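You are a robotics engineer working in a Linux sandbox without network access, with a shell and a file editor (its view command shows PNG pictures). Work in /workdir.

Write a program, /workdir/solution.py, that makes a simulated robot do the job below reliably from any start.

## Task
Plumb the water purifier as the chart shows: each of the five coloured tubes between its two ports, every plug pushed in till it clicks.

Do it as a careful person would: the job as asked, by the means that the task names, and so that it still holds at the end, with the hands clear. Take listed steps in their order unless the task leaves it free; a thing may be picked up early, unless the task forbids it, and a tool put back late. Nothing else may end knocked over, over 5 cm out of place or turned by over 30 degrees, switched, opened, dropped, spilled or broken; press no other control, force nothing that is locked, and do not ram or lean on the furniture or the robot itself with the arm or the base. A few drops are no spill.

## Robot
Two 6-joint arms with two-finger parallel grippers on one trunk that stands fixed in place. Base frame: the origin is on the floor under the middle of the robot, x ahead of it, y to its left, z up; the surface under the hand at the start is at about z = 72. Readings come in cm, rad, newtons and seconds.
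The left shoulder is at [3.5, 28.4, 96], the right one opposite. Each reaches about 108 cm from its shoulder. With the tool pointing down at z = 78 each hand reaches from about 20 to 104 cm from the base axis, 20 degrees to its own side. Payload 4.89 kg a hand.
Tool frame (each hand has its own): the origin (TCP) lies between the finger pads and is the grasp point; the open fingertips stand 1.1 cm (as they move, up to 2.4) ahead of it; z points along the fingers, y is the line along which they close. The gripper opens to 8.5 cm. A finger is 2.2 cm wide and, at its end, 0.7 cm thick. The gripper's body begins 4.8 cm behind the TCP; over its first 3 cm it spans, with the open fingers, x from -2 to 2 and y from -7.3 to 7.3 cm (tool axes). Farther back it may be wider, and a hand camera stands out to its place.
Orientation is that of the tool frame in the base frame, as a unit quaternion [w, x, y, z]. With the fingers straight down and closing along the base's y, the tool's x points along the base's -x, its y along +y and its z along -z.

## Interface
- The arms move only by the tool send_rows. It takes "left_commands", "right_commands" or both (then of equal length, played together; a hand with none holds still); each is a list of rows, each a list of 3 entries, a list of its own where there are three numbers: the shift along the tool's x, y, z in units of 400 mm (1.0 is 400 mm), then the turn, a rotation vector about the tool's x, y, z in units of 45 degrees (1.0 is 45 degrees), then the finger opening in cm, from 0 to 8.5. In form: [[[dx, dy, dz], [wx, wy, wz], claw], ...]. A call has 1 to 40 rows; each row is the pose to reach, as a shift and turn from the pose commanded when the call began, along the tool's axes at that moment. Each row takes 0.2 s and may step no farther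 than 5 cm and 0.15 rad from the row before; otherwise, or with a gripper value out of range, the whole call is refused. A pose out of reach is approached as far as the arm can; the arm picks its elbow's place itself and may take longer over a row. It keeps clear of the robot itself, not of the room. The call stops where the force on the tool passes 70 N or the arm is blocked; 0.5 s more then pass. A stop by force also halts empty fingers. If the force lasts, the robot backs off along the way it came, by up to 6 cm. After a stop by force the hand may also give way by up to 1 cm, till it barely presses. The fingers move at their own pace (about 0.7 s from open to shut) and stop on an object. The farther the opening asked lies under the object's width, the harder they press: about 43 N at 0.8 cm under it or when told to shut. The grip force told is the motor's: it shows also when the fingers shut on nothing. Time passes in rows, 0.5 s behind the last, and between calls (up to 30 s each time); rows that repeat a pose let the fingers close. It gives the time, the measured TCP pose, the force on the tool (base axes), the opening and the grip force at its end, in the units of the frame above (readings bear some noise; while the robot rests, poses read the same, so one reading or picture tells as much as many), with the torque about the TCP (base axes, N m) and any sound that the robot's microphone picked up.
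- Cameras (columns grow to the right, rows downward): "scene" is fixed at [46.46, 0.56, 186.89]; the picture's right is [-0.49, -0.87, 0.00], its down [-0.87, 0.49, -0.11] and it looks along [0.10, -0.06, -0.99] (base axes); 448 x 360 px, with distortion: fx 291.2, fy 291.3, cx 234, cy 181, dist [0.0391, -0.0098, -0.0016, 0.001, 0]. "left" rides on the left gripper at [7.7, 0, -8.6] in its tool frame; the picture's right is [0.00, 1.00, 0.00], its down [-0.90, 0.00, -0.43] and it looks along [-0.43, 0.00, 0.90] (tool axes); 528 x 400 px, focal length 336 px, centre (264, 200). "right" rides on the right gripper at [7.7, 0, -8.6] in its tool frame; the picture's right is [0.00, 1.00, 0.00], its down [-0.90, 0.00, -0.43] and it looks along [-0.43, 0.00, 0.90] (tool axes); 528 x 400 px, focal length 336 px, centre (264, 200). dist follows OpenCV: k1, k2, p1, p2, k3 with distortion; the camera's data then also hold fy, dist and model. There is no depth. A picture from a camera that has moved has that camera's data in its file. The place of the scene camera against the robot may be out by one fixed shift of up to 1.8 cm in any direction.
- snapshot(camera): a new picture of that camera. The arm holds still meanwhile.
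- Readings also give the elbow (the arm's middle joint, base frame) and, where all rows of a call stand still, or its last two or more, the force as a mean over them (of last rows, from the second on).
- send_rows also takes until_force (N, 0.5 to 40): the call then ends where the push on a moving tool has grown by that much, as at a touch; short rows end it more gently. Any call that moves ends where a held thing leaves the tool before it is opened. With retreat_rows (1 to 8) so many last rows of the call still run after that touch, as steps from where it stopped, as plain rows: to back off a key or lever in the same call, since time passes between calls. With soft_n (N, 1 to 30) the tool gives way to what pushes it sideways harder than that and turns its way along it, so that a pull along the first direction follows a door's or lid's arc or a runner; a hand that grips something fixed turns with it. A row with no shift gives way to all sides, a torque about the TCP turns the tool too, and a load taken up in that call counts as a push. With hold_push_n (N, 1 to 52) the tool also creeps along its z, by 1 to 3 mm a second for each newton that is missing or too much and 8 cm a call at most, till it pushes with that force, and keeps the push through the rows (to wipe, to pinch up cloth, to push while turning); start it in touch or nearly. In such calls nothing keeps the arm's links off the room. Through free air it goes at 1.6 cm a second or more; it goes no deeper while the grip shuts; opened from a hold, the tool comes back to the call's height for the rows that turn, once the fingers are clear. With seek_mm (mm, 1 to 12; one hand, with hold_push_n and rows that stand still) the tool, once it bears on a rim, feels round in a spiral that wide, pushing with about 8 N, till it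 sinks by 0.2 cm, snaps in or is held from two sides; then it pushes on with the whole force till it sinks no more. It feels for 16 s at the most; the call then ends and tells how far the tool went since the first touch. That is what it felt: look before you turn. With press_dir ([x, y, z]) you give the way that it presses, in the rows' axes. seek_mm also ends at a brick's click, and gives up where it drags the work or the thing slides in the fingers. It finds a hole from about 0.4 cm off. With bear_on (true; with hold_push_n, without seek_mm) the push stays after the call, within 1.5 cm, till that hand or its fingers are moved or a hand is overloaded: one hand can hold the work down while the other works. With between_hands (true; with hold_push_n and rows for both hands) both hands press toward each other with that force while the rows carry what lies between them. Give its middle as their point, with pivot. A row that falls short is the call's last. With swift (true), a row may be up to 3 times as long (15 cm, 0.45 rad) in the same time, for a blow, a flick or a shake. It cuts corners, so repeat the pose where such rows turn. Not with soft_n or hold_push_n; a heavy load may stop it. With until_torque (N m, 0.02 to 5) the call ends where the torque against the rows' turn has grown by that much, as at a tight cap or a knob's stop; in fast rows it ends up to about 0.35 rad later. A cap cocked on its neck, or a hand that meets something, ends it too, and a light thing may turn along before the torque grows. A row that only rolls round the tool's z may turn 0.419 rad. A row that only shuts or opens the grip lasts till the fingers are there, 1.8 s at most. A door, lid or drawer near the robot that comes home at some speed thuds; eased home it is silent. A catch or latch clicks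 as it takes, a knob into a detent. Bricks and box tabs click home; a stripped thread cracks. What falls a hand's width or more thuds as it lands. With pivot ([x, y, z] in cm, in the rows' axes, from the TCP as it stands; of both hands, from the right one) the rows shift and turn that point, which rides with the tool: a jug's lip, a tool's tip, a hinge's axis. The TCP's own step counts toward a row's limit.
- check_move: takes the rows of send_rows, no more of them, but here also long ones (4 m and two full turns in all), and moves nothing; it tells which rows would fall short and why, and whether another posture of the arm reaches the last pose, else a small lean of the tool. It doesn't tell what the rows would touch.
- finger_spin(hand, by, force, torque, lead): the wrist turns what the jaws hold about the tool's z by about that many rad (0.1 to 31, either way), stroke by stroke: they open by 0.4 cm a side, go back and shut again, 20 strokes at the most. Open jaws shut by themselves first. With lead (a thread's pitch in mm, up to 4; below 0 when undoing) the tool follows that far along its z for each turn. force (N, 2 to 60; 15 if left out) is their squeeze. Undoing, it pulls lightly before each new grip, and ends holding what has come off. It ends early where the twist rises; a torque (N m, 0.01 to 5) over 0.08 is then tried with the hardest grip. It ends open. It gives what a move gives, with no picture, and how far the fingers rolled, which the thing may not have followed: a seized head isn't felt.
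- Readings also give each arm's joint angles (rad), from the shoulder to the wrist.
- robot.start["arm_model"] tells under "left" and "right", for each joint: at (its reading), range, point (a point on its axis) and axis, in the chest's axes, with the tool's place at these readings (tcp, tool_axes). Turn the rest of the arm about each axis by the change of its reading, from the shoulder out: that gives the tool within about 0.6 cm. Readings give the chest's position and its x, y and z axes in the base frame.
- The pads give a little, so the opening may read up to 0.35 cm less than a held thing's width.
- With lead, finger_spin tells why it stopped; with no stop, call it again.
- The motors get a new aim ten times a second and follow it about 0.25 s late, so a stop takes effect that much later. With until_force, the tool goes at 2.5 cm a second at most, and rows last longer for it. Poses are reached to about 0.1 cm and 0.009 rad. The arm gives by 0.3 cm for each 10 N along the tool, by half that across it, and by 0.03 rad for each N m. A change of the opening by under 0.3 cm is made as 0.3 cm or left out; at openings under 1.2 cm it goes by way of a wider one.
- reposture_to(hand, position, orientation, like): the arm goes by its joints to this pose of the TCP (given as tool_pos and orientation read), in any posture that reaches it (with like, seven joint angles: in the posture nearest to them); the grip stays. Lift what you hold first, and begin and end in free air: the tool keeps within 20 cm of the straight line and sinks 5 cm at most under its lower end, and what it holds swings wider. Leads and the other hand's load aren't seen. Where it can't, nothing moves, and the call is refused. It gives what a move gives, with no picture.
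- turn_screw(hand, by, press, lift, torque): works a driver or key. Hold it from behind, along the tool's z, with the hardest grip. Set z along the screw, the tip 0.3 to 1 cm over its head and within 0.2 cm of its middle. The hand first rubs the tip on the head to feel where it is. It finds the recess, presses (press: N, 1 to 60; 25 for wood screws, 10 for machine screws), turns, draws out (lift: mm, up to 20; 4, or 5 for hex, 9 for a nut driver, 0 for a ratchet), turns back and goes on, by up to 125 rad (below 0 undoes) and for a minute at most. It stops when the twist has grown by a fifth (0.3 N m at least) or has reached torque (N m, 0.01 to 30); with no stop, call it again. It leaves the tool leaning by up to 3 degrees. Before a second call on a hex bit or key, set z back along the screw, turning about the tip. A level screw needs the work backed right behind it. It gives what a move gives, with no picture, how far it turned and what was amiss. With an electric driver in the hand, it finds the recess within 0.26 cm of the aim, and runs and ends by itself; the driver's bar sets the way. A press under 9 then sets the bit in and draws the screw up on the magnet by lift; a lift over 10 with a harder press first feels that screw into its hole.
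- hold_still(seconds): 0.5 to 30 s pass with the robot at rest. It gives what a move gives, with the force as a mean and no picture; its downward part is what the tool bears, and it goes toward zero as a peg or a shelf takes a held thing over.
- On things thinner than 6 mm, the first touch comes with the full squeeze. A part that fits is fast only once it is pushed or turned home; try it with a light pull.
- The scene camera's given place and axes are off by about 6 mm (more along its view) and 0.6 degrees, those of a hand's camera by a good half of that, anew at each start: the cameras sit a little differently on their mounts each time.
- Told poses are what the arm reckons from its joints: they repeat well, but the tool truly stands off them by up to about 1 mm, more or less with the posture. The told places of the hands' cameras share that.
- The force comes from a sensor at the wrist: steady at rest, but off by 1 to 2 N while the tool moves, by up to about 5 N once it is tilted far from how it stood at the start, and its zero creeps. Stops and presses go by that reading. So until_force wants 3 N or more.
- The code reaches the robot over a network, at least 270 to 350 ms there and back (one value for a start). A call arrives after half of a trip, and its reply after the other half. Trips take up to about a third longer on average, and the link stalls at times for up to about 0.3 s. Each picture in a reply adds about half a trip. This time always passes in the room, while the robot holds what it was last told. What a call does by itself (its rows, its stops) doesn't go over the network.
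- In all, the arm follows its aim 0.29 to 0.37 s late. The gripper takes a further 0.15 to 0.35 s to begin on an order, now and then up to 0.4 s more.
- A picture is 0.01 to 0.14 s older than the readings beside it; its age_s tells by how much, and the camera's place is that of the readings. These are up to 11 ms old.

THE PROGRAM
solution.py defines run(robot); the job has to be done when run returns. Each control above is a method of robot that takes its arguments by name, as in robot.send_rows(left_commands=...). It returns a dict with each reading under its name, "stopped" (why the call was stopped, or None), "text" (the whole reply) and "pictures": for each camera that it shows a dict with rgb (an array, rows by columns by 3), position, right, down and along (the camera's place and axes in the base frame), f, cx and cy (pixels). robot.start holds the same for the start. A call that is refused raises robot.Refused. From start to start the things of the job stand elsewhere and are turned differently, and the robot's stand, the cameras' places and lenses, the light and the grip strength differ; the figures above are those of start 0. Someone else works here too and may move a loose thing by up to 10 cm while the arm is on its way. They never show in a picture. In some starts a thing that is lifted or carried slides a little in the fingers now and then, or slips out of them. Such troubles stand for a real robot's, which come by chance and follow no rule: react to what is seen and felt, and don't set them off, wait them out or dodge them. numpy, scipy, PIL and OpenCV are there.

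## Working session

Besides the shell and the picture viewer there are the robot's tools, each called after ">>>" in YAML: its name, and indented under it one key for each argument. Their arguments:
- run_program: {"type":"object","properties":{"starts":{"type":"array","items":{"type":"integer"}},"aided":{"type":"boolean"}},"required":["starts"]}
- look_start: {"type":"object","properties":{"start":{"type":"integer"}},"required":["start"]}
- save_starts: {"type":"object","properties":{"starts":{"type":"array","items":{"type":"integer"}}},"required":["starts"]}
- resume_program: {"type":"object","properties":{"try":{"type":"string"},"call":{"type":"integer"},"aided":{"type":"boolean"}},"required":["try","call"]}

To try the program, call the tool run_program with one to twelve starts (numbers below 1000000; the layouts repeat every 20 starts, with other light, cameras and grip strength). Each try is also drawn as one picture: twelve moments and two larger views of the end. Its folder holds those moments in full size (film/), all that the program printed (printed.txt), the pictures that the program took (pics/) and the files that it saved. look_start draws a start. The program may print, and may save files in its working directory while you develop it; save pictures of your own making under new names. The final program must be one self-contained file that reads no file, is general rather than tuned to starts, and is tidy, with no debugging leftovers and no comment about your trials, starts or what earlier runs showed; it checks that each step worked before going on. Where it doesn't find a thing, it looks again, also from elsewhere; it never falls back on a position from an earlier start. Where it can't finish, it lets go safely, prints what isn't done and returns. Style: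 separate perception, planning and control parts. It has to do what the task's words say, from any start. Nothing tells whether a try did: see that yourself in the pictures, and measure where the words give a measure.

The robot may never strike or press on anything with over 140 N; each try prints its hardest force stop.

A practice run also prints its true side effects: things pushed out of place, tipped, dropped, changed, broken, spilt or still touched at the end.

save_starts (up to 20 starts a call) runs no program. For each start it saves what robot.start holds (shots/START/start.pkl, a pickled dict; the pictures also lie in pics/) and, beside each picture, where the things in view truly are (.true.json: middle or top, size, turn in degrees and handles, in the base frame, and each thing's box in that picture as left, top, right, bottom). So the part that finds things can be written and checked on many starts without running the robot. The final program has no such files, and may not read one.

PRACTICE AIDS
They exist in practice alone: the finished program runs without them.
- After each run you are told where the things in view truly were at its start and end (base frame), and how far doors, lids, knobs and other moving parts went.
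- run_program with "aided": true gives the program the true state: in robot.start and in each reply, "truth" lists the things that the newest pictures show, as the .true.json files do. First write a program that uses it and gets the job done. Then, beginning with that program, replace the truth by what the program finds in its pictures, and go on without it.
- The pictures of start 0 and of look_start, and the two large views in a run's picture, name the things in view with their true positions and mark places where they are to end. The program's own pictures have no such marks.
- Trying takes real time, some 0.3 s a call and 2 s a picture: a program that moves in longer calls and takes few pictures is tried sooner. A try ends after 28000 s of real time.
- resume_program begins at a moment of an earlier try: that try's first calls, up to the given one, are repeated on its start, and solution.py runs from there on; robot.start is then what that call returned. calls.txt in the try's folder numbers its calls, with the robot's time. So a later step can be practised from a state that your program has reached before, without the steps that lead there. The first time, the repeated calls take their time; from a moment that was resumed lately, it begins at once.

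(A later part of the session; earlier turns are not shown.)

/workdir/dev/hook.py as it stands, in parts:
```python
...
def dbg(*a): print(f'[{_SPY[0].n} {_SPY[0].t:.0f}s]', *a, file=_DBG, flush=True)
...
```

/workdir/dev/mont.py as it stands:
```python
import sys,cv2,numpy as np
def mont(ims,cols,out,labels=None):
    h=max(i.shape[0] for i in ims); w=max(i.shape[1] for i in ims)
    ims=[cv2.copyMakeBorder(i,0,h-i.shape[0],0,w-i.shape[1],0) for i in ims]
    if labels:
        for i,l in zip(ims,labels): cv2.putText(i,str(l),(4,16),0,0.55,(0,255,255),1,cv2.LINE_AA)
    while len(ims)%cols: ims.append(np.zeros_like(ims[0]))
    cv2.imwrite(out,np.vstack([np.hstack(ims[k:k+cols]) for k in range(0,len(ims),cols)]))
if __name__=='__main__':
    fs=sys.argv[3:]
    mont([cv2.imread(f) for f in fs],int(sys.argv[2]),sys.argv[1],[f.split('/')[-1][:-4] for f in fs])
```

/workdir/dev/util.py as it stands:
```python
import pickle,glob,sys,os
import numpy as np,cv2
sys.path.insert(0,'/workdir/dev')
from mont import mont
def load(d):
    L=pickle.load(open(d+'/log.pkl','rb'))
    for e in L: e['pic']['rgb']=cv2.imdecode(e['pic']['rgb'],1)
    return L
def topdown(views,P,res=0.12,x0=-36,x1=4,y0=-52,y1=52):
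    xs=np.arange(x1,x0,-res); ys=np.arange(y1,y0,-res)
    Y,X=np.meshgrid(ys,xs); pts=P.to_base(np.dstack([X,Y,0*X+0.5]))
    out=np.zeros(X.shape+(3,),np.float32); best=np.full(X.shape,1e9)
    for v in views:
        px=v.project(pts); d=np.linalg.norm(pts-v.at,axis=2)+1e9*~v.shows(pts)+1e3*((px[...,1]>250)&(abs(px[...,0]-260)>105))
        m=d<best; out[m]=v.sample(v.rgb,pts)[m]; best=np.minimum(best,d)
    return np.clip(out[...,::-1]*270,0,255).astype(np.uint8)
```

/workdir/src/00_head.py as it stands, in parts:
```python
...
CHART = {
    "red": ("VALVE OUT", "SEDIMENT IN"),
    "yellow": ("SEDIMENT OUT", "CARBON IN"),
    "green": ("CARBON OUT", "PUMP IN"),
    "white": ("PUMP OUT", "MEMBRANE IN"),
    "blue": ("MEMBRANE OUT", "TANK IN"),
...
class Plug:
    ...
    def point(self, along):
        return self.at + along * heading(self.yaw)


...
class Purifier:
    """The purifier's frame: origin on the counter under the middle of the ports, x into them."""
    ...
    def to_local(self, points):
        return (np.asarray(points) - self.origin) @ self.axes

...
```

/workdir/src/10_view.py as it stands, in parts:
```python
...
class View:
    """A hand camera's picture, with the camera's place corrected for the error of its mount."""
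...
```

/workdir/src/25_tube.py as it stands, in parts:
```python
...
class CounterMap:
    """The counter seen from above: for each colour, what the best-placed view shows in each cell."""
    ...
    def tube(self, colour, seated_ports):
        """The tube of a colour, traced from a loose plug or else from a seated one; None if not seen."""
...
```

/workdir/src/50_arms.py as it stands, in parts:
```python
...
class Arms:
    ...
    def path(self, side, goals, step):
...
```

>>> run_program:
  starts: [2,4,5,7,16,17,9,11]
  aided: true

```text
start 2: the program ran to its end; ended at 2448 s after 1178 calls; force stops 0; side effects: none; picture: runs/011_start2/film.png
truly, at the start (base frame, cm): red tube middle [60.9, 10.4, 72.4]; red plug middle [72.4, 15.0, 72.7], turned -93.0 degrees; red plug middle [71.8, 4.6, 72.7], turned -93.0 degrees; yellow tube middle [63.5, -21.2, 72.7]; yellow plug middle [75.1, -23.5, 72.8], turned -125.0 degrees; yellow plug middle [71.6, -29.6, 72.7], turned -112.0 degrees; green tube middle [61.5, 26.5, 72.4]; green plug middle [71.9, 33.1, 72.7], turned -82.0 degrees; green plug middle [73.3, 22.8, 72.7], turned -82.0 degrees; white tube middle [62.5, -46.7, 72.4]; white plug middle [74.2, -42.7, 72.7], turned -96.0 degrees; white plug middle [73.1, -53.1, 72.7], turned -96.0 degrees; blue tube middle [58.9, -12.5, 72.4]; blue plug middle [66.3, -2.6, 72.7], turned -62.0 degrees; blue plug middle [71.2, -11.8, 72.7], turned -62.0 degrees
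truly, at the end (base frame, cm): red tube middle [68.8, 11.2, 75.0]; red plug middle [78.7, 23.0, 76.5], turned -89.0 degrees; red plug middle [78.7, -0.5, 76.5], turned -91.0 degrees; yellow tube middle [68.2, 3.5, 74.6]; yellow plug middle [78.7, 12.6, 76.5], turned -90.0 degrees; yellow plug middle [78.7, -5.8, 76.5], turned -90.0 degrees; green tube middle [68.6, -3.2, 74.5]; green plug middle [78.7, 7.4, 76.5], turned -89.0 degrees; green plug middle [78.7, -13.8, 76.5], turned -90.0 degrees; white tube middle [68.6, -29.5, 74.6]; white plug middle [78.7, -19.0, 76.5], turned -89.0 degrees; white plug middle [78.7, -40.2, 76.5], turned -90.0 degrees; blue tube middle [68.0, -37.4, 74.6]; blue plug middle [78.7, -29.6, 76.5], turned -90.0 degrees; blue plug middle [78.8, -45.4, 76.5], turned -90.0 degrees
10 seated
real 3295 s, cpu 89 s

start 4: the program ran to its end; ended at 1388 s after 713 calls; force stops 0; side effects: none; picture: runs/011_start4/film.png
truly, at the start (base frame, cm): red tube middle [50.6, 9.7, 72.5]; red plug middle [61.8, 13.4, 72.7], turned -95.0 degrees; red plug middle [61.6, 8.1, 72.8], turned -73.0 degrees; yellow tube middle [59.3, -18.4, 72.4]; yellow plug middle [70.8, -13.6, 72.7], turned -91.0 degrees; yellow plug middle [70.3, -23.9, 72.7], turned -92.0 degrees; green tube middle [57.1, 32.7, 72.4]; green plug middle [69.4, 33.8, 72.7], turned -110.0 degrees; green plug middle [65.9, 24.0, 72.7], turned -110.0 degrees; white tube middle [51.6, -38.5, 72.4]; white plug middle [62.2, -32.1, 72.7], turned -84.0 degrees; white plug middle [63.3, -42.4, 72.7], turned -84.0 degrees; blue tube middle [54.2, 0.1, 72.7]; blue plug middle [65.4, -3.3, 72.7], turned -133.0 degrees; blue plug middle [61.1, -9.8, 72.7],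 turned -122.0 degrees
truly, at the end (base frame, cm): red tube middle [63.8, 16.2, 75.0]; red plug middle [73.7, 28.0, 76.5], turned -90.0 degrees; red plug middle [73.7, 4.5, 76.5], turned -91.0 degrees; yellow tube middle [63.1, 8.5, 74.6]; yellow plug middle [73.7, 17.6, 76.5], turned -90.0 degrees; yellow plug middle [73.6, -0.7, 76.5], turned -91.0 degrees; green tube middle [63.6, 1.8, 74.5]; green plug middle [73.7, 12.4, 76.5], turned -89.0 degrees; green plug middle [73.7, -8.8, 76.5], turned -90.0 degrees; white tube middle [63.5, -24.6, 74.6]; white plug middle [73.7, -14.0, 76.5], turned -89.0 degrees; white plug middle [73.7, -35.2, 76.5], turned -90.0 degrees; blue tube middle [62.9, -32.5, 75.1]; blue plug middle [73.7, -40.4, 76.5], turned 90.0 degrees; blue plug middle [73.7, -24.6, 76.5], turned 90.0 degrees
10 seated
real 1904 s, cpu 53 s

start 5: the program ran to its end; ended at 906 s after 408 calls; force stops 0; side effects: none; picture: runs/011_start5/film.png
truly, at the start (base frame, cm): red tube middle [65.5, 9.9, 72.4]; red plug middle [76.3, 14.8, 72.7], turned -86.0 degrees; red plug middle [77.1, 4.5, 72.7], turned -86.0 degrees; yellow tube middle [52.1, -5.2, 72.6]; yellow plug middle [60.1, 4.5, 72.8], turned -65.0 degrees; yellow plug middle [64.8, -6.3, 72.8], turned -70.0 degrees; green tube middle [50.1, 40.4, 72.4]; green plug middle [62.4, 38.5, 72.7], turned -124.0 degrees; green plug middle [56.6, 29.9, 72.7], turned -124.0 degrees; white tube middle [53.9, -34.4, 72.4]; white plug middle [60.2, -23.8, 72.7], turned -56.0 degrees; white plug middle [66.1, -32.4, 72.7], turned -56.0 degrees; blue tube middle [63.9, -7.4, 72.4]; blue plug middle [73.8, -0.1, 72.7], turned -79.0 degrees; blue plug middle [76.0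, -10.2, 72.7], turned -78.0 degrees
truly, at the end (base frame, cm): red tube middle [68.8, 26.7, 75.0]; red plug middle [78.6, 38.0, 76.5], turned -90.0 degrees; red plug middle [78.7, 14.4, 76.5], turned -91.0 degrees; yellow tube middle [68.2, 18.4, 74.6]; yellow plug middle [78.7, 27.6, 76.5], turned -90.0 degrees; yellow plug middle [78.7, 9.2, 76.5], turned -90.0 degrees; green tube middle [68.5, 11.8, 74.5]; green plug middle [78.6, 22.4, 76.5], turned -89.0 degrees; green plug middle [78.6, 1.2, 76.5], turned -90.0 degrees; white tube middle [68.4, -14.6, 74.6]; white plug middle [78.6, -4.0, 76.5], turned -89.0 degrees; white plug middle [78.6, -25.2, 76.5], turned -90.0 degrees; blue tube middle [68.0, -22.5, 74.7]; blue plug middle [78.7, -14.6, 76.5], turned -90.0 degrees; blue plug middle [78.7, -30.4, 76.5], turned -90.0 degrees
10 seated
real 1320 s, cpu 37 s

start 7: the program ran to its end; ended at 880 s after 397 calls; force stops 0; side effects: none; picture: runs/011_start7/film.png
truly, at the start (base frame, cm): red tube middle [65.4, 8.7, 73.0]; red plug middle [76.5, 13.7, 72.7], turned -90.0 degrees; red plug middle [76.5, 3.3, 72.7], turned -90.0 degrees; yellow tube middle [64.9, -27.7, 72.4]; yellow plug middle [72.2, -17.7, 72.7], turned -61.0 degrees; yellow plug middle [77.3, -26.9, 72.7], turned -61.0 degrees; green tube middle [52.5, 19.4, 72.4]; green plug middle [64.4, 23.0, 72.7], turned -98.0 degrees; green plug middle [62.9, 12.7, 72.7], turned -98.0 degrees; white tube middle [61.8, -45.6, 72.4]; white plug middle [70.4, -36.7, 72.7], turned -69.0 degrees; white plug middle [74.2, -46.3, 72.7], turned -69.0 degrees; blue tube middle [60.8, -2.3, 72.4]; blue plug middle [73.2, -1.4, 72.7], turned -111.0 degrees; blue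 plug middle [69.4, -11.1, 72.7], turned -111.0 degrees
truly, at the end (base frame, cm): red tube middle [68.8, 16.3, 75.2]; red plug middle [78.7, 28.0, 76.5], turned -90.0 degrees; red plug middle [78.7, 4.4, 76.5], turned -91.0 degrees; yellow tube middle [68.1, 8.3, 74.6]; yellow plug middle [78.6, 17.6, 76.5], turned -89.0 degrees; yellow plug middle [78.7, -0.8, 76.5], turned -90.0 degrees; green tube middle [68.6, 1.8, 74.4]; green plug middle [78.7, 12.4, 76.5], turned -89.0 degrees; green plug middle [78.7, -8.8, 76.5], turned -91.0 degrees; white tube middle [68.5, -24.6, 74.6]; white plug middle [78.7, -14.0, 76.5], turned -89.0 degrees; white plug middle [78.6, -35.2, 76.5], turned -90.0 degrees; blue tube middle [67.9, -32.4, 74.7]; blue plug middle [78.7, -24.6, 76.5], turned -90.0 degrees; blue plug middle [78.6, -40.4, 76.5], turned -90.0 degrees
10 seated
real 1274 s, cpu 37 s

start 16: the program ran to its end; ended at 2348 s after 1357 calls; force stops 0; side effects: none; picture: runs/011_start16/film.png
truly, at the start (base frame, cm): red tube middle [64.4, 6.6, 72.4]; red plug middle [73.2, 14.6, 72.7], turned -75.0 degrees; red plug middle [77.0, 4.9, 72.7], turned -75.0 degrees; yellow tube middle [58.0, -6.3, 72.4]; yellow plug middle [70.9, -7.3, 72.7], turned -116.0 degrees; yellow plug middle [64.8, -15.9, 72.7], turned -116.0 degrees; green tube middle [73.5, 40.4, 72.4]; green plug middle [85.8, 40.7, 72.7], turned -113.0 degrees; green plug middle [81.7, 31.1, 72.7], turned -113.0 degrees; white tube middle [61.6, -22.2, 72.4]; white plug middle [73.9, -23.6, 72.7], turned -121.0 degrees; white plug middle [68.5, -32.5, 72.7], turned -121.0 degrees; blue tube middle [68.4, -10.3, 72.6]; blue plug middle [80.1, -8.2, 72.8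], turned -100.0 degrees; blue plug middle [78.3, -18.4, 72.7], turned -100.0 degrees
truly, at the end (base frame, cm): red tube middle [73.8, 16.3, 74.9]; red plug middle [83.7, 28.0, 76.5], turned -90.0 degrees; red plug middle [83.6, 4.5, 76.5], turned -91.0 degrees; yellow tube middle [73.2, 8.4, 74.5]; yellow plug middle [83.7, 17.6, 76.5], turned -90.0 degrees; yellow plug middle [83.7, -0.8, 76.5], turned -90.0 degrees; green tube middle [73.5, 1.8, 74.4]; green plug middle [83.7, 12.4, 76.5], turned -89.0 degrees; green plug middle [83.7, -8.7, 76.5], turned -91.0 degrees; white tube middle [73.3, -24.5, 74.4]; white plug middle [83.6, -14.0, 76.5], turned -89.0 degrees; white plug middle [83.2, -35.1, 76.4], turned -90.0 degrees; blue tube middle [49.0, -50.7, 72.4]; blue plug middle [59.9, -43.6, 72.8], turned -79.0 degrees
7 seated
real 3098 s, cpu 101 s

start 17: the program ran to its end; ended at 1932 s after 1035 calls; force stops 0; side effects: none; picture: runs/011_start17/film.png
truly, at the start (base frame, cm): red tube middle [62.0, 18.4, 72.4]; red plug middle [72.2, 25.1, 72.7], turned -79.0 degrees; red plug middle [73.3, 18.0, 72.7], turned -65.0 degrees; yellow tube middle [64.3, -12.2, 72.9]; yellow plug middle [76.4, -9.8, 72.7], turned -105.0 degrees; yellow plug middle [73.8, -19.9, 72.7], turned -104.0 degrees; green tube middle [61.0, 33.2, 72.4]; green plug middle [71.0, 40.5, 72.7], turned -79.0 degrees; green plug middle [73.1, 30.3, 72.7], turned -79.0 degrees; white tube middle [51.5, -22.6, 72.4]; white plug middle [62.8, -17.7, 72.7], turned -92.0 degrees; white plug middle [62.6, -28.1, 72.7], turned -92.0 degrees; blue tube middle [59.3, 3.6, 72.4]; blue plug middle [70.6, 3.4, 72.7], turned -113.0 degrees; blue plug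 middle [69.8, 0.1, 72.7], turned -85.0 degrees
truly, at the end (base frame, cm): red tube middle [68.8, 21.3, 75.0]; red plug middle [78.7, 33.0, 76.5], turned -90.0 degrees; red plug middle [78.6, 9.4, 76.5], turned -91.0 degrees; yellow tube middle [68.2, 13.4, 74.9]; yellow plug middle [78.7, 22.6, 76.5], turned -90.0 degrees; yellow plug middle [78.6, 4.2, 76.5], turned -91.0 degrees; green tube middle [68.5, 6.8, 74.5]; green plug middle [78.7, 17.4, 76.5], turned -89.0 degrees; green plug middle [78.6, -3.8, 76.5], turned -91.0 degrees; white tube middle [68.5, -19.6, 74.6]; white plug middle [78.6, -9.0, 76.5], turned -89.0 degrees; white plug middle [78.7, -30.2, 76.5], turned -90.0 degrees; blue tube middle [67.9, -27.4, 74.6]; blue plug middle [78.7, -19.6, 76.5], turned -90.0 degrees; blue plug middle [78.6, -35.4, 76.5], turned -90.0 degrees
10 seated
real 2620 s, cpu 74 s

start 9: the program ran to its end; ended at 638 s after 299 calls; force stops 0; side effects: none; picture: runs/011_start9/film.png
truly, at the start (base frame, cm): red tube middle [61.9, 11.7, 72.4]; red plug middle [75.0, 15.2, 72.7], turned -121.0 degrees; red plug middle [69.7, 6.2, 72.7], turned -121.0 degrees; yellow tube middle [59.7, -27.5, 72.4]; yellow plug middle [67.9, -18.2, 72.7], turned -66.0 degrees; yellow plug middle [72.1, -27.7, 72.7], turned -66.0 degrees; green tube middle [47.8, 15.5, 72.5]; green plug middle [59.1, 20.9, 72.7], turned -89.0 degrees; green plug middle [59.0, 10.5, 72.8], turned -89.0 degrees; white tube middle [56.4, -44.1, 72.4]; white plug middle [63.0, -33.6, 72.7], turned -57.0 degrees; white plug middle [68.7, -42.3, 72.7], turned -57.0 degrees; blue tube middle [65.4, -1.0, 72.4]; blue plug middle [76.9, 3.6, 72.7], turned -93.0 degrees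; blue plug middle [76.4, -6.8, 72.7], turned -93.0 degrees
truly, at the end (base frame, cm): red tube middle [69.5, 14.2, 75.1]; red plug middle [78.6, 28.0, 76.5], turned -90.0 degrees; red plug middle [78.7, 4.4, 76.5], turned -91.0 degrees; yellow tube middle [68.0, 8.4, 75.0]; yellow plug middle [78.6, 17.6, 76.5], turned -90.0 degrees; yellow plug middle [78.7, -0.8, 76.5], turned -90.0 degrees; green tube middle [68.6, 1.8, 74.5]; green plug middle [78.7, 12.4, 76.5], turned -89.0 degrees; green plug middle [78.7, -8.8, 76.5], turned -91.0 degrees; white tube middle [56.4, -44.1, 72.4]; white plug middle [63.0, -33.6, 72.8], turned -57.0 degrees; white plug middle [68.7, -42.3, 72.7], turned -57.0 degrees; blue tube middle [43.8, -49.3, 72.4]; blue plug middle [53.6, -41.6, 72.8], turned -78.0 degrees; blue plug middle [55.7, -52.1, 72.8], turned -76.0 degrees
6 seated
real 976 s, cpu 34 s

start 11: the program ran to its end; ended at 1147 s after 631 calls; force stops 0; side effects: none; picture: runs/011_start11/film.png
truly, at the start (base frame, cm): red tube middle [51.4, 14.4, 72.6]; red plug middle [60.2, 23.0, 72.7], turned -69.0 degrees; red plug middle [63.3, 14.3, 72.8], turned -65.0 degrees; yellow tube middle [52.0, -11.3, 72.4]; yellow plug middle [64.4, -10.5, 72.7], turned -111.0 degrees; yellow plug middle [60.7, -20.2, 72.7], turned -111.0 degrees; green tube middle [49.5, 40.2, 72.4]; green plug middle [61.9, 40.3, 72.7], turned -114.0 degrees; green plug middle [57.6, 30.8, 72.7], turned -114.0 degrees; white tube middle [55.7, -39.0, 72.4]; white plug middle [66.9, -33.8, 72.7], turned -90.0 degrees; white plug middle [67.0, -44.2, 72.7], turned -90.0 degrees; blue tube middle [55.1, 7.4, 72.4]; blue plug middle [67.5, 5.8, 72.7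], turned -122.0 degrees; blue plug middle [61.8, -2.9, 72.7], turned -121.0 degrees
truly, at the end (base frame, cm): red tube middle [53.0, 14.5, 72.7]; red plug middle [61.9, 23.8, 72.8], turned -66.0 degrees; red plug middle [64.7, 14.1, 72.8], turned -64.0 degrees; yellow tube middle [58.0, 13.4, 75.0]; yellow plug middle [68.7, 22.6, 76.5], turned -90.0 degrees; yellow plug middle [68.6, 4.2, 76.5], turned -91.0 degrees; green tube middle [58.5, 6.8, 74.8]; green plug middle [68.7, 17.4, 76.5], turned -89.0 degrees; green plug middle [68.7, -3.8, 76.5], turned -90.0 degrees; white tube middle [58.5, -19.6, 74.7]; white plug middle [68.7, -9.0, 76.5], turned -89.0 degrees; white plug middle [68.7, -30.2, 76.5], turned -90.0 degrees; blue tube middle [55.6, 7.6, 72.4]; blue plug middle [67.6, 5.7, 72.7], turned -125.0 degrees; blue plug middle [62.1, -3.1, 72.7], turned -125.0 degrees
6 seated
real 1659 s, cpu 60 s
```

```bash
cd /workdir; cat > dev/brief.py <<'E'
import sys,re
"""one short line per step"""
for d in sys.argv[1:]:
    print('==',d); out=[]; tubes=''
    for l in open(d+'/dbg.txt'):
        m=re.match(r'\[(\d+) (\d+)s\] (.*)',l.rstrip())
        if not m: continue
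        n,t,b=m.groups(); b=b.strip()
        if b.startswith('TUBES'): tubes=b[6:]
        elif b.startswith(('SHIFT','FIT','PRESS','NO STEP')):
            w=b.split(); c=w[1]; own=[x for x in tubes.split(' | ') if x.startswith(c)]
            out.append(f'{n} {w[0][0]} '+(own[0] if own and w[0]!='NO' else 'NONE '+tubes if w[0]=='NO' else c)+(' '+w[2][0]+' c'+w[4] if w[0]=='SHIFT' else ''))
        elif out:
            if b.startswith('take'):
                s,w=float(b.split()[2]),float(b.split()[4])
                if abs(s)>.15 or not(.4<w<.6 or 1.4<w<1.55): out[-1]+=' '+b
            elif b.startswith('push'):
                f=[int(x.split(':')[1]) for x in b.split()[2:]]; out[-1]+=' push %s %dN@%s'%(b.split()[1][0],max(f+[0]),b.split()[-1].split(':')[0])
            elif b.startswith(('hover','held')):
                m=re.search(r'\[(.*)\]',b); s=float(b.split()[-1])
                if (m and max(abs(float(x)) for x in m.group(1).split())>.3) or (b.startswith('hover') and s<.6): out[-1]+=' '+b
            elif b.startswith('seek'): out[-1]+=' '+re.sub(r'stopped in row \d+ \(\w+ hand\):|; the commanded.*one','',b)[:90]
            elif b.startswith('rim') or 'sank and bears' in b: pass
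            else: out[-1]+=' '+b[:110]
    print('\n'.join(out))
E
python3 dev/brief.py runs/011_start9 runs/011_start11 | cut -c1-260
```

```text
== runs/011_start9
24 S green (-20,26,1°) (-21,15,0°) l c2.6
39 S red (-10,11,-31°) (-5,20,-30°) l c-0.7
55 S blue (-2,8,-4°) (-3,-2,-2°) r c0.1
71 F green hid20 (-27,6,8°) (-27,-9,-5° 0.61) seek [-0.49  0.02  0.15]  it sank and bears again, or is held from two sides push T 12N@-0.28
95 F green (-23,-4,-88° 0.64) seek [-0.5   0.08  0.14]  it sank and bears again, or is held from two sides push F 10N@-0.74 SETBACK CLOSE LOOK PUMP IN False Plug(colour='green', at=array([78.39, -8.85, 76.47]), yaw=np.float64(-0.0053105878457
120 P green hid1  push T 15N@-1.08
138 F red (-26,58,-10°) (-26,44,-26°) offset (0.55, 0) seek [-0.55 -0.46  0.17]  it sank and bears again, or is held from two sides push T 21N@-0.26
163 F red (-20,25,65°) push T 18N@-0.38
186 N NONE 
192 N NONE 
198 N NONE 
204 S yellow (-12,-14,23° 0.56) (-7,-23,23° 0.55) r c4.5
220 F yellow (-24,33,-1°) (-23,24,4°) offset (0, -0.6) seek [-0.37  0.01  0.72]  it sank and bears again, or is held from two sides push T 14N@-0.20
244 F yellow (-20,25,80°) push T 10N@-0.45 CLOSE LOOK SEDIMENT OUT True Plug(colour='yellow', at=array([78.36, -0.86, 76.47]), yaw=np.float64(-0.00531058
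269 N NONE  CLOSE LOOK SEDIMENT OUT True Plug(colour='yellow', at=array([78.3 , -0.87, 76.47]), yaw=np.float64(-0.00531058
278 N NONE 
284 N NONE 
290 N NONE  CLOSE LOOK SEDIMENT OUT True Plug(colour='yellow', at=array([78.39, -0.87, 76.47]), yaw=np.float64(-0.00531058
299 N NONE 
== runs/011_start11
24 S white (-3,-34,0°) (-2,-44,-0°) r c-0.7
39 S yellow (-9,-20,-22°) (-5,-11,-22°) r c5.1
55 S green (-12,31,-24°) (-8,40,-25°) l c2.4
71 F green (-28,-12,-17°) (-27,6,8°) seek [-0.54  0.06  0.11]  it sank and bears again, or is held from two sides push T 20N@-0.22
96 F green (-20,-2,-70°) seek [-0.56  0.04  0.11]  it sank and bears again, or is held from two sides push F 10N@-0.77 SETBACK CLOSE LOOK PUMP IN False Plug(colour='green', at=array([67.81, -3.84, 76.37]), yaw=np.float64(-0.0013436490200
121 P green hid2  push F 48N@-1.33 SETBACK CLOSE LOOK PUMP IN False Plug(colour='green', at=array([68.03, -3.9 , 76.37]), yaw=np.float64(-0.0013436490200
148 P green hid2  push F 48N@-1.37 SETBACK CLOSE LOOK PUMP IN False Plug(colour='green', at=array([68.05, -3.92, 76.37]), yaw=np.float64(-0.0013436490200
174 P green hid2  push F 48N@-1.35 SETBACK CLOSE LOOK PUMP IN False Plug(colour='green', at=array([68.09, -3.91, 76.37]), yaw=np.float64(-0.0013436490200
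200 P green hid1  push F 49N@-1.27 SETBACK CLOSE LOOK PUMP IN False Plug(colour='green', at=array([68.05, -3.93, 76.37]), yaw=np.float64(-0.0013436490200
226 P green hid2  push F 49N@-1.30 SETBACK CLOSE LOOK PUMP IN False Plug(colour='green', at=array([68.05, -3.9 , 76.37]), yaw=np.float64(-0.0013436490200
252 P green hid1  push F 49N@-1.29 SETBACK CLOSE LOOK PUMP IN False Plug(colour='green', at=array([68.06, -3.94, 76.37]), yaw=np.float64(-0.0013436490200
278 P green hid1  push F 49N@-1.31 SETBACK CLOSE LOOK PUMP IN False Plug(colour='green', at=array([67.82, -3.92, 76.37]), yaw=np.float64(-0.0013436490200
304 P green hid2  push F 47N@-1.35 SETBACK CLOSE LOOK PUMP IN False Plug(colour='green', at=array([68.04, -3.92, 76.37]), yaw=np.float64(-0.0013436490200
331 P green hid2  push F 49N@-1.32 SETBACK CLOSE LOOK PUMP IN False Plug(colour='green', at=array([68.03, -3.9 , 76.37]), yaw=np.float64(-0.0013436490200
357 P green hid1  push F 48N@-1.33 SETBACK CLOSE LOOK PUMP IN False Plug(colour='green', at=array([67.84, -3.91, 76.37]), yaw=np.float64(-0.0013436490200
383 P green hid2  push F 49N@-1.36 SETBACK CLOSE LOOK PUMP IN False Plug(colour='green', at=array([68.06, -3.93, 76.37]), yaw=np.float64(-0.0013436490200
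410 P green hid2  push F 48N@-1.31 SETBACK CLOSE LOOK PUMP IN False Plug(colour='green', at=array([68.06, -3.91, 76.37]), yaw=np.float64(-0.0013436490200
436 P green hid1  push F 48N@-1.27 SETBACK CLOSE LOOK PUMP IN False Plug(colour='green', at=array([68.08, -3.89, 76.37]), yaw=np.float64(-0.0013436490200
462 P green hid1  push F 48N@-1.30 SETBACK CLOSE LOOK PUMP IN False Plug(colour='green', at=array([67.93, -3.88, 76.37]), yaw=np.float64(-0.0013436490200
488 P green hid2  push T 27N@-1.10
509 F yellow (-26,34,-1°) (-26,25,7°) offset (0.55, 0) seek [-0.44 -0.45  0.16]  it sank and bears again, or is held from two sides push T 11N@-0.44
532 F yellow (-22,26,74°) seek [-0.46  0.07  0.19]  it sank and bears again, or is held from two sides push T 21N@-0.16
557 F white (-21,-17,8°) (-22,-34,-13°) offset (0, -0.6) seek [-0.57  0.1   0.7 ]  it sank and bears again, or is held from two sides push T 19N@-0.26
582 F white (-21,-31,-81°) seek [-0.35  0.08  0.12]  it sank and bears again, or is held from two sides push T 18N@-0.03
607 N NONE red hid1 (-5,14,28°) (-8,24,22°) | blue hid6 (-7,-3,-35°) (-2,6,-37°)
613 N NONE red hid1 (-5,14,28°) (-8,24,23°) | blue hid9 (-7,-4,-32°) (-3,6,-26° 0.59)
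619 N NONE red hid1 (-8,24,24°) (-5,14,27°) | blue hid14 (-2,6,-35° 0.68)
625 N NONE red hid1 (-5,14,27°) (-8,24,23°) | blue hid4 (-7,-3,-35°) (-2,6,-37°)
631 N NONE red hid1 (-5,14,27°) (-8,24,24°) | blue hid7 (-7,-3,-34°) (-2,6,-37° 0.69)
```

```bash
cd /workdir && python3 dev/brief.py runs/011_start{2,4,5,7,16,17} | sed 's/ it sank and bears again, or is held from two sides//; s/CLOSE LOOK \([A-Z ]*\) \(True\|False\) Plug.*/CL \2/' | python3 -c "
import sys,re
last=None;n=0
for l in sys.stdin:
    l=l.rstrip(); k=re.sub(r'[-\d.]+','',l)
    if k==last: n+=1; continue
    if n: print('   x',n)
    n=0; last=k; print(l[:200])
"; grep -h "push" runs/011_start11/dbg.txt | cut -c1-200 | sed -n '1,4p;17,19p'
```

```text
== runs/011_start2
24 S white (-5,-33,-6°) (-6,-43,-7°) r c-3.3
39 S red (-8,14,-3°) (-7,25,-4°) l c1.7
54 S yellow (-4,-14,-37°) (-8,-20,-24°) l c6.7
70 S blue (-9,-2,27°) (-13,7,27°) r c-1.2
86 S green hid2 (-6,33,11°) (-7,43,11°) l c17.3 heard thud
102 S yellow (-27,18,-59°) (-17,26,-51°) l c-1.0
117 F green (-23,-4,15°) (-27,9,20°) seek [-0.28  0.    0.03] None None SETBACK
140 S green (-20,-4,-49°) (-11,17,-1°) r c1.4
   x 1
170 F green (-27,-10,-7°) (-28,8,14°) push T 13N@-0.27
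193 F green (-24,-4,-89°) offset (0.55, 0) seek [-0.54 -0.42  0.16]  push F 9N@-0.79 SETBACK CL False
218 P green hid5  push T 13N@-1.44
236 F yellow (-24,34,-2°) (-24,23,-1°) seek [-0.44 -0.02  0.15]  push T 22N@-0.16
261 F yellow (-20,25,81°) offset (0, -0.6) seek [-0.58 -0.03  0.74]  push T 16N@-0.38
285 F red (-27,51,-5°) (-28,40,-5°) seek [-0.29 -0.04  0.11]  push T 9N@-0.29 CL True
311 F red (-20,31,80°) offset (0, 0.6) seek [-0.42 -0.2  -0.4 ]  push T 10N@-0.33 CL True
337 F white (-24,-33,-9°) (-25,-16,11°) seek [-0.39  0.17  0.03] None None SETBACK
360 S white (-20,-30,-52°) (-11,-9,-2°) r c-1.1 CL True
378 S white hid1 (-22,-26,18°) (-31,-11,41°) r c-2.9 CL True
396 F white (-25,-35,-15°) (-24,-18,4°) seek [-0.57  0.05  0.1 ]  push T 15N@-0.27
421 F white (-23,-31,-87°) seek [-0.44  0.18  0.1 ] None None SETBACK
444 F white (-11,-31,-51°) seek [-0.42  0.09  0.2 ] None None SETBACK CL True
470 S white (-11,-31,-51°) r c-2.2 CL True
488 F white (-20,-32,-73°) seek [-0.49  0.08  0.08] None None SETBACK
511 F white (-11,-31,-43°) seek [-0.45  0.07  0.14]  push F 9N@-0.70 SETBACK CL True
539 P white hid3  push F 46N@-1.29 SETBACK CL True
567 P white hid2  push F 50N@-1.30 SETBACK CL False
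   x 1
619 P white hid1  push F 50N@-1.26 SETBACK CL True
648 P white hid1  push F 52N@-1.33 SETBACK CL False
   x 1
700 P white hid2  push F 50N@-1.30 SETBACK CL True
729 P white hid2  push F 50N@-1.28 SETBACK CL False
   x 1
781 P white hid2  push F 50N@-1.26 SETBACK CL True
   x 2
867 P white hid1  push F 49N@-1.23 SETBACK CL False
   x 3
970 P white hid2  push F 51N@-1.21 SETBACK CL True
997 P white hid2  push F 49N@-1.26 SETBACK CL False
   x 2
1072 P white hid1  push F 48N@-1.21 SETBACK CL True
1100 P white hid2  push T 28N@-0.97 CL True
1124 F blue (-24,-39,3°) (-24,-52,-5°) seek [-0.52 -0.02 -0.02]  push T 21N@-0.10
1150 F blue (-20,-41,-81°) seek [-0.47  0.03  0.17]  push T 16N@-0.18 CL True
== runs/011_start4
24 S white (-12,-27,6°) (-11,-38,7°) r c-2.9
39 S green (-9,29,-20°) (-5,39,-20°) l c4.7
55 S yellow (-4,-9,-3°) (-4,-19,-3°) l c1.9
71 S red hid1 (-13,13,20°) (-13,18,-5°) l c16.1
87 S blue (-21,6,-64° 0.67) (-19,8,-15° 0.62) r c3.7
103 F green (-28,-11,-13°) (-27,2,-10°) seek [-0.48  0.1   0.13]  push T 15N@-0.30
127 F green (-23,-4,-88°) seek [-0.61  0.16  0.06] None None SETBACK
150 F green (-11,-4,-50°) offset (0.55, 0) seek [-0.51 -0.46  0.18]  push F 11N@-0.79 SETBACK CL False
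175 P green hid1  push T 17N@-1.38
194 F yellow (-24,34,2°) (-24,27,14°) seek [-0.53  0.04  0.14]  push T 15N@-0.38
218 F yellow (-20,25,81°) offset (0, -0.6) seek [-0.3   0.04  0.78]  push T 13N@-0.34 CL True
244 F red (-21,52,-2°) (-22,40,-3°) seek [-0.51  0.01  0.2 ]  push T 21N@-0.25
269 F red (-18,31,73°) offset (0, 0.6) seek [-0.61 -0.12 -0.33]  push T 14N@-0.47
293 F white (-24,-33,-7°) (-25,-18,9°) seek [-0.36  0.05  0.16]  push T 8N@-0.27
316 F white (-22,-31,-86°) seek [-0.6   0.13  0.16]  push F 10N@-0.82 SETBACK CL False
341 P white hid2  push F 50N@-1.26 SETBACK CL False
365 P white hid1  push F 51N@-1.34 SETBACK CL True
394 P white hid1  push F 48N@-1.34 SETBACK CL False
   x 8
619 P white hid1  push T 23N@-0.94
638 F blue (-20,-41,-0°) (-22,-55,-12°) seek [-0.43 -0.02 -0.11]  push F 31N@0.25 SETBACK CL False
669 P blue (-19,-41,-76°) push T 24N@-1.04
688 F blue (-19,-41,-76°) seek [-0.48  0.09  0.09]  push T 21N@-0.22
== runs/011_start5
24 S white (-13,-38,34°) (-19,-29,34°) r c-1.3
39 S red (-3,-1,3°) (-3,10,4°) l c8.3
55 S yellow (-15,-11,20°) (-20,-0,27°) l c12.3
71 S blue (-6,-5,12°) (-4,-15,11°) r c-0.8
87 S green hid7 (-22,26,-28°) (-17,34,-28°) l c31.0
103 S yellow (-25,21,-40°) (-22,22,-71°) l c-1.5
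118 F green (-24,-5,-33°) (-26,-11,-15°) seek [-0.49 -0.02  0.01]  push T 18N@-0.26
143 F green (-21,-3,-83°) seek [-0.39  0.06  0.12]  push F 9N@-0.64 SETBACK CL False
168 P green hid2  push T 10N@-1.30
185 F yellow (-25,21,-9°) (-24,34,-6°) offset (0.55, 0) seek [-0.59 -0.42  0.13]  push T 20N@-0.28
210 F yellow (-20,26,80°) push T 11N@-0.26
233 F red (-22,51,14°) (-19,42,21°) offset (0, -0.6) seek [-0.54  0.08  0.48]  push T 21N@-0.24 CL True
261 F red (-18,32,77°) seek [-0.57 -0.15  0.12]  push T 17N@-0.41 CL True
288 F white (-25,-34,-13°) (-23,-22,-8°) offset (0, 0.6) seek [-0.33  0.07 -0.43]  push T 10N@-0.34
311 F white (-22,-30,-85°) push F 5N@-0.80 SETBACK CL False
334 P white hid2  push T 11N@-1.30
352 F blue (-25,-38,6°) (-23,-49,8°) seek [-0.53  0.07  0.11]  push T 17N@-0.23 CL True
380 F blue (-20,-41,-80°) seek [-0.58  0.06  0.17]  push T 22N@-0.23 CL True
== runs/011_start7
24 S red (-3,8,-0°) (-3,19,-0°) l c-0.9
40 S white (-9,-32,22°) (-5,-42,21°) r c-0.9
55 S white hid1 (-28,-16,13°) (-28,-32,172°) r c-0.0
70 S blue (-10,-6,-21°) (-6,3,-22°) r c0.3
86 S green (-17,18,-8°) (-15,28,-8°) l c0.7
102 S yellow (-7,-13,28°) (-2,-22,29°) r c4.4
118 F green (-26,-13,-21°) (-24,4,3°) seek [-0.55  0.09  0.11]  push T 15N@-0.28
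142 F green (-19,-3,-74°) push F 4N@-0.77 SETBACK CL False
165 P green hid1  push T 22N@-1.21
185 F yellow (-25,33,-4°) (-24,26,13°) offset (0.55, 0) seek [-0.43 -0.35  0.23]  push T 11N@-0.24
209 F yellow (-20,25,81°) seek [-0.47  0.1   0.17]  push T 16N@-0.29
233 F red (-25,40,-6°) (-25,54,8°) offset (0, -0.6) seek [-0.44  0.11  0.56]  push T 25N@-0.09
259 F red (-20,31,80°) push T 10N@-0.20
282 F white (-29,-35,-16°) (-26,-18,1°) offset (0, 0.6) seek [-0.36  0.01 -0.39]  push T 12N@-0.15
306 F white (-24,-30,-92°) seek [-0.29  0.04  0.17]  push F 12N@-0.53 SETBACK CL False
331 P white hid1  push T 14N@-1.26
349 F blue (-25,-54,-12°) (-24,-39,4°) seek [-0.45  0.05  0.12]  push T 18N@-0.19
374 F blue (-20,-41,-82°) seek [-0.26  0.    0.17]  push T 11N@-0.24
== runs/011_start16
24 S white (-16,-28,-32°) (-11,-19,-32°) r c-1.5
39 S blue (-5,-3,-11°) (-6,-14,-11°) r c-0.7
55 S red (-8,10,15°) (-11,20,15°) l c0.1
71 S yellow (-20,-12,-31°) (-14,-2,-26°) l c0.9
86 S green (-3,36,-23°) (1,46,-23°) l c1.1
102 F green (-24,6,9°) (-25,-12,-16°) seek [-0.55  0.01  0.1 ]  push T 17N@-0.34
126 F green (-22,-4,-85°) seek [-0.5   0.02  0.16]  push F 12N@-0.74 SETBACK CL False
151 P green hid3  push T 12N@-1.23
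169 F yellow (-25,35,3°) (-24,23,2°) offset (0.55, 0) seek [-0.61 -0.48  0.2 ]  push T 19N@-0.33
194 F yellow (-20,26,81°) seek [-0.47  0.03  0.19]  push T 16N@-0.37
218 F red (-25,40,-6°) (-24,52,-1°) offset (0, -0.6) seek [-0.61 -0.07  0.68]  push T 16N@-0.42
242 F red (-19,31,77°) seek [-0.55 -0.18  0.09]  push T 15N@-0.35
266 F white (-23,-23,-12°) (-25,-35,-16°) offset (0, 0.6) seek [-0.37  0.02 -0.36]  push T 17N@-0.28
290 F white (-22,-30,-85°) seek [-0.52  0.03  0.15]  push F 12N@-0.78 SETBACK CL False
315 P white hid2  push F 48N@-1.49 SETBACK CL False
   x 22
846 P white hid2  take short 0.04 width 0.00 grip 22 SETBACK CL False
862 P white hid2  push F 48N@-1.35 SETBACK CL False
   x 4
976 P white hid1  take short 0.02 width 0.32 grip 28 push F 47N@-1.23 SETBACK CL False
998 P white hid1  push F 52N@-1.33 SETBACK CL False
   x 4
1111 P white hid1  take short 0.03 width 0.29 grip 28 SETBACK CL False
1127 P white hid2  push F 48N@-1.20 SETBACK CL False
   x 8
1342 P white hid1  push F 45N@-1.54 SETBACK
== runs/011_start17
24 S red (-6,18,26°) (-7,25,11°) l c-1.4
40 S blue (-10,-0,6°) (-9,3,-24°) r c0.6
56 S green (-7,30,12°) (-9,40,10°) l c2.3
72 S yellow (-6,-20,-14°) (-3,-10,-16°) l c1.3
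88 F green (-29,-13,-21°) (-27,6,8°) seek [-0.52 -0.09  0.04]  push T 17N@-0.24
113 F green (-22,-3,-81°) seek [-0.18  0.    0.13]  snap
133 F yellow (-25,34,1°) (-24,22,-2°) offset (0.55, 0) seek [-0.67 -0.52 -0.25]  push F 10N@-0.90 SETBACK CL False
158 P yellow (-21,25,80°) push F 47N@-1.49 SETBACK CL False
   x 6
342 P yellow (-20,25,79°) push F 52N@-1.38
365 F yellow (-20,25,78°) seek [-0.37 -0.04  0.14]  push T 12N@-0.13
389 F red (-25,40,-5°) (-24,51,-6°) offset (0, -0.6) seek [-0.54 -0.08  0.66]  push T 15N@-0.38
413 F red (-19,31,77°) seek [-0.47 -0.23  0.2 ]  push T 18N@-0.16
438 F white (-17,-28,-2°) (-17,-18,-3°) offset (0, 0.6) seek [-0.49  0.   -0.4 ]  push T 16N@-0.36
462 F white (-16,-29,-64°) seek [-0.18 -0.02  0.03] None None SETBACK
485 F white (-11,-31,-54°) seek [-0.36 -0.02  0.14]  push T 12N@-0.14
509 F blue (-25,-38,5°) (-24,-51,-2°) seek [-0.5   0.    0.11]  push F 10N@-0.71 SETBACK CL False
534 P blue (-20,-41,-80°) push F 51N@-0.95 SETBACK CL False
   x 19
994 P blue (-20,-41,-79°) push T 30N@-0.77
1013 F blue (-20,-41,-80°) push T 10N@-0.30
[87 178s]   push True -0.79:8 -0.75:14 -0.61:20 -0.22:17
[109 229s]   push False -0.77:10
[136 273s]   push False -2.09:4 -1.99:8 -1.93:13 -1.75:17 -1.61:20 -1.49:23 -1.42:29 -1.37:34 -1.35:41 -1.33:48
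[162 317s]   push False -1.91:3 -1.79:9 -1.69:13 -1.59:17 -1.49:21 -1.45:27 -1.43:33 -1.40:41 -1.37:48
[500 880s]   push True -1.99:3 -1.88:8 -1.77:13 -1.66:18 -1.58:22 -1.44:27 -1.10:25
[523 939s]   push True -0.68:10 -0.44:11
[548 992s]   push True -0.74:10 -0.66:16 -0.56:21 -0.16:17
```

```bash
cd /workdir && cat > dev/show.py <<'E'
"""show.py run n [n...] : the survey ending at call n: raw views + maps"""
import sys,time; sys.path.insert(0,'dev')
from util import *
exec(''.join(open(f).read() for f in sorted(glob.glob('src/[0-4]*.py'))))
BGR=dict(red=(0,0,255),yellow=(0,220,220),green=(0,200,0),white=(255,255,255),blue=(255,80,0))
def survey(L,n):
    S=[e for e in L if 'survey' in e['tag'] and e['n']<=n][-4:]
    P=Purifier(*S[0]['purifier']); return S,P,[View(e['side'],e['pic'],e['mounts'][e['side']]) for e in S]
def draw(V,P):
    M=CounterMap(V,P)
    im=sum(np.clip(M.shares[c],0,1)[...,None]*np.array(BGR[c])*.7 for c in CHART).clip(0,255).astype(np.uint8)
    px=lambda p: tuple(((P.to_local(p)[:2]-M.CORNER)/M.CELL).round().astype(int)[::-1].tolist())
    for c in CHART:
        t=M.tube(c,[])
        if t:
            for p in t.plugs: cv2.arrowedLine(im,px(p.at),px(p.point(4)),(255,0,255),1)
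            for k,q in enumerate(t.line): cv2.circle(im,px(q),1,(255,255,0) if t.shown[k] else (255,0,255),-1)
    return im[::-1,::-1].copy()
if __name__=='__main__':
    rows=[]
    for a in sys.argv[1:]:
        d,n=a.split(':'); S,P,V=survey(load('runs/'+d),int(n))
        m=draw(V,P); raw=[e['pic']['rgb'][::-1,::-1,::-1] for e in S[:2]]
        rows.append(np.hstack([cv2.resize(m,(880,400))]+raw))
    cv2.imwrite('v/m.png',np.vstack(rows))
E
python3 dev/show.py 011_start9:24 011_start9:186 011_start11:71
```

```text
(no output)
```

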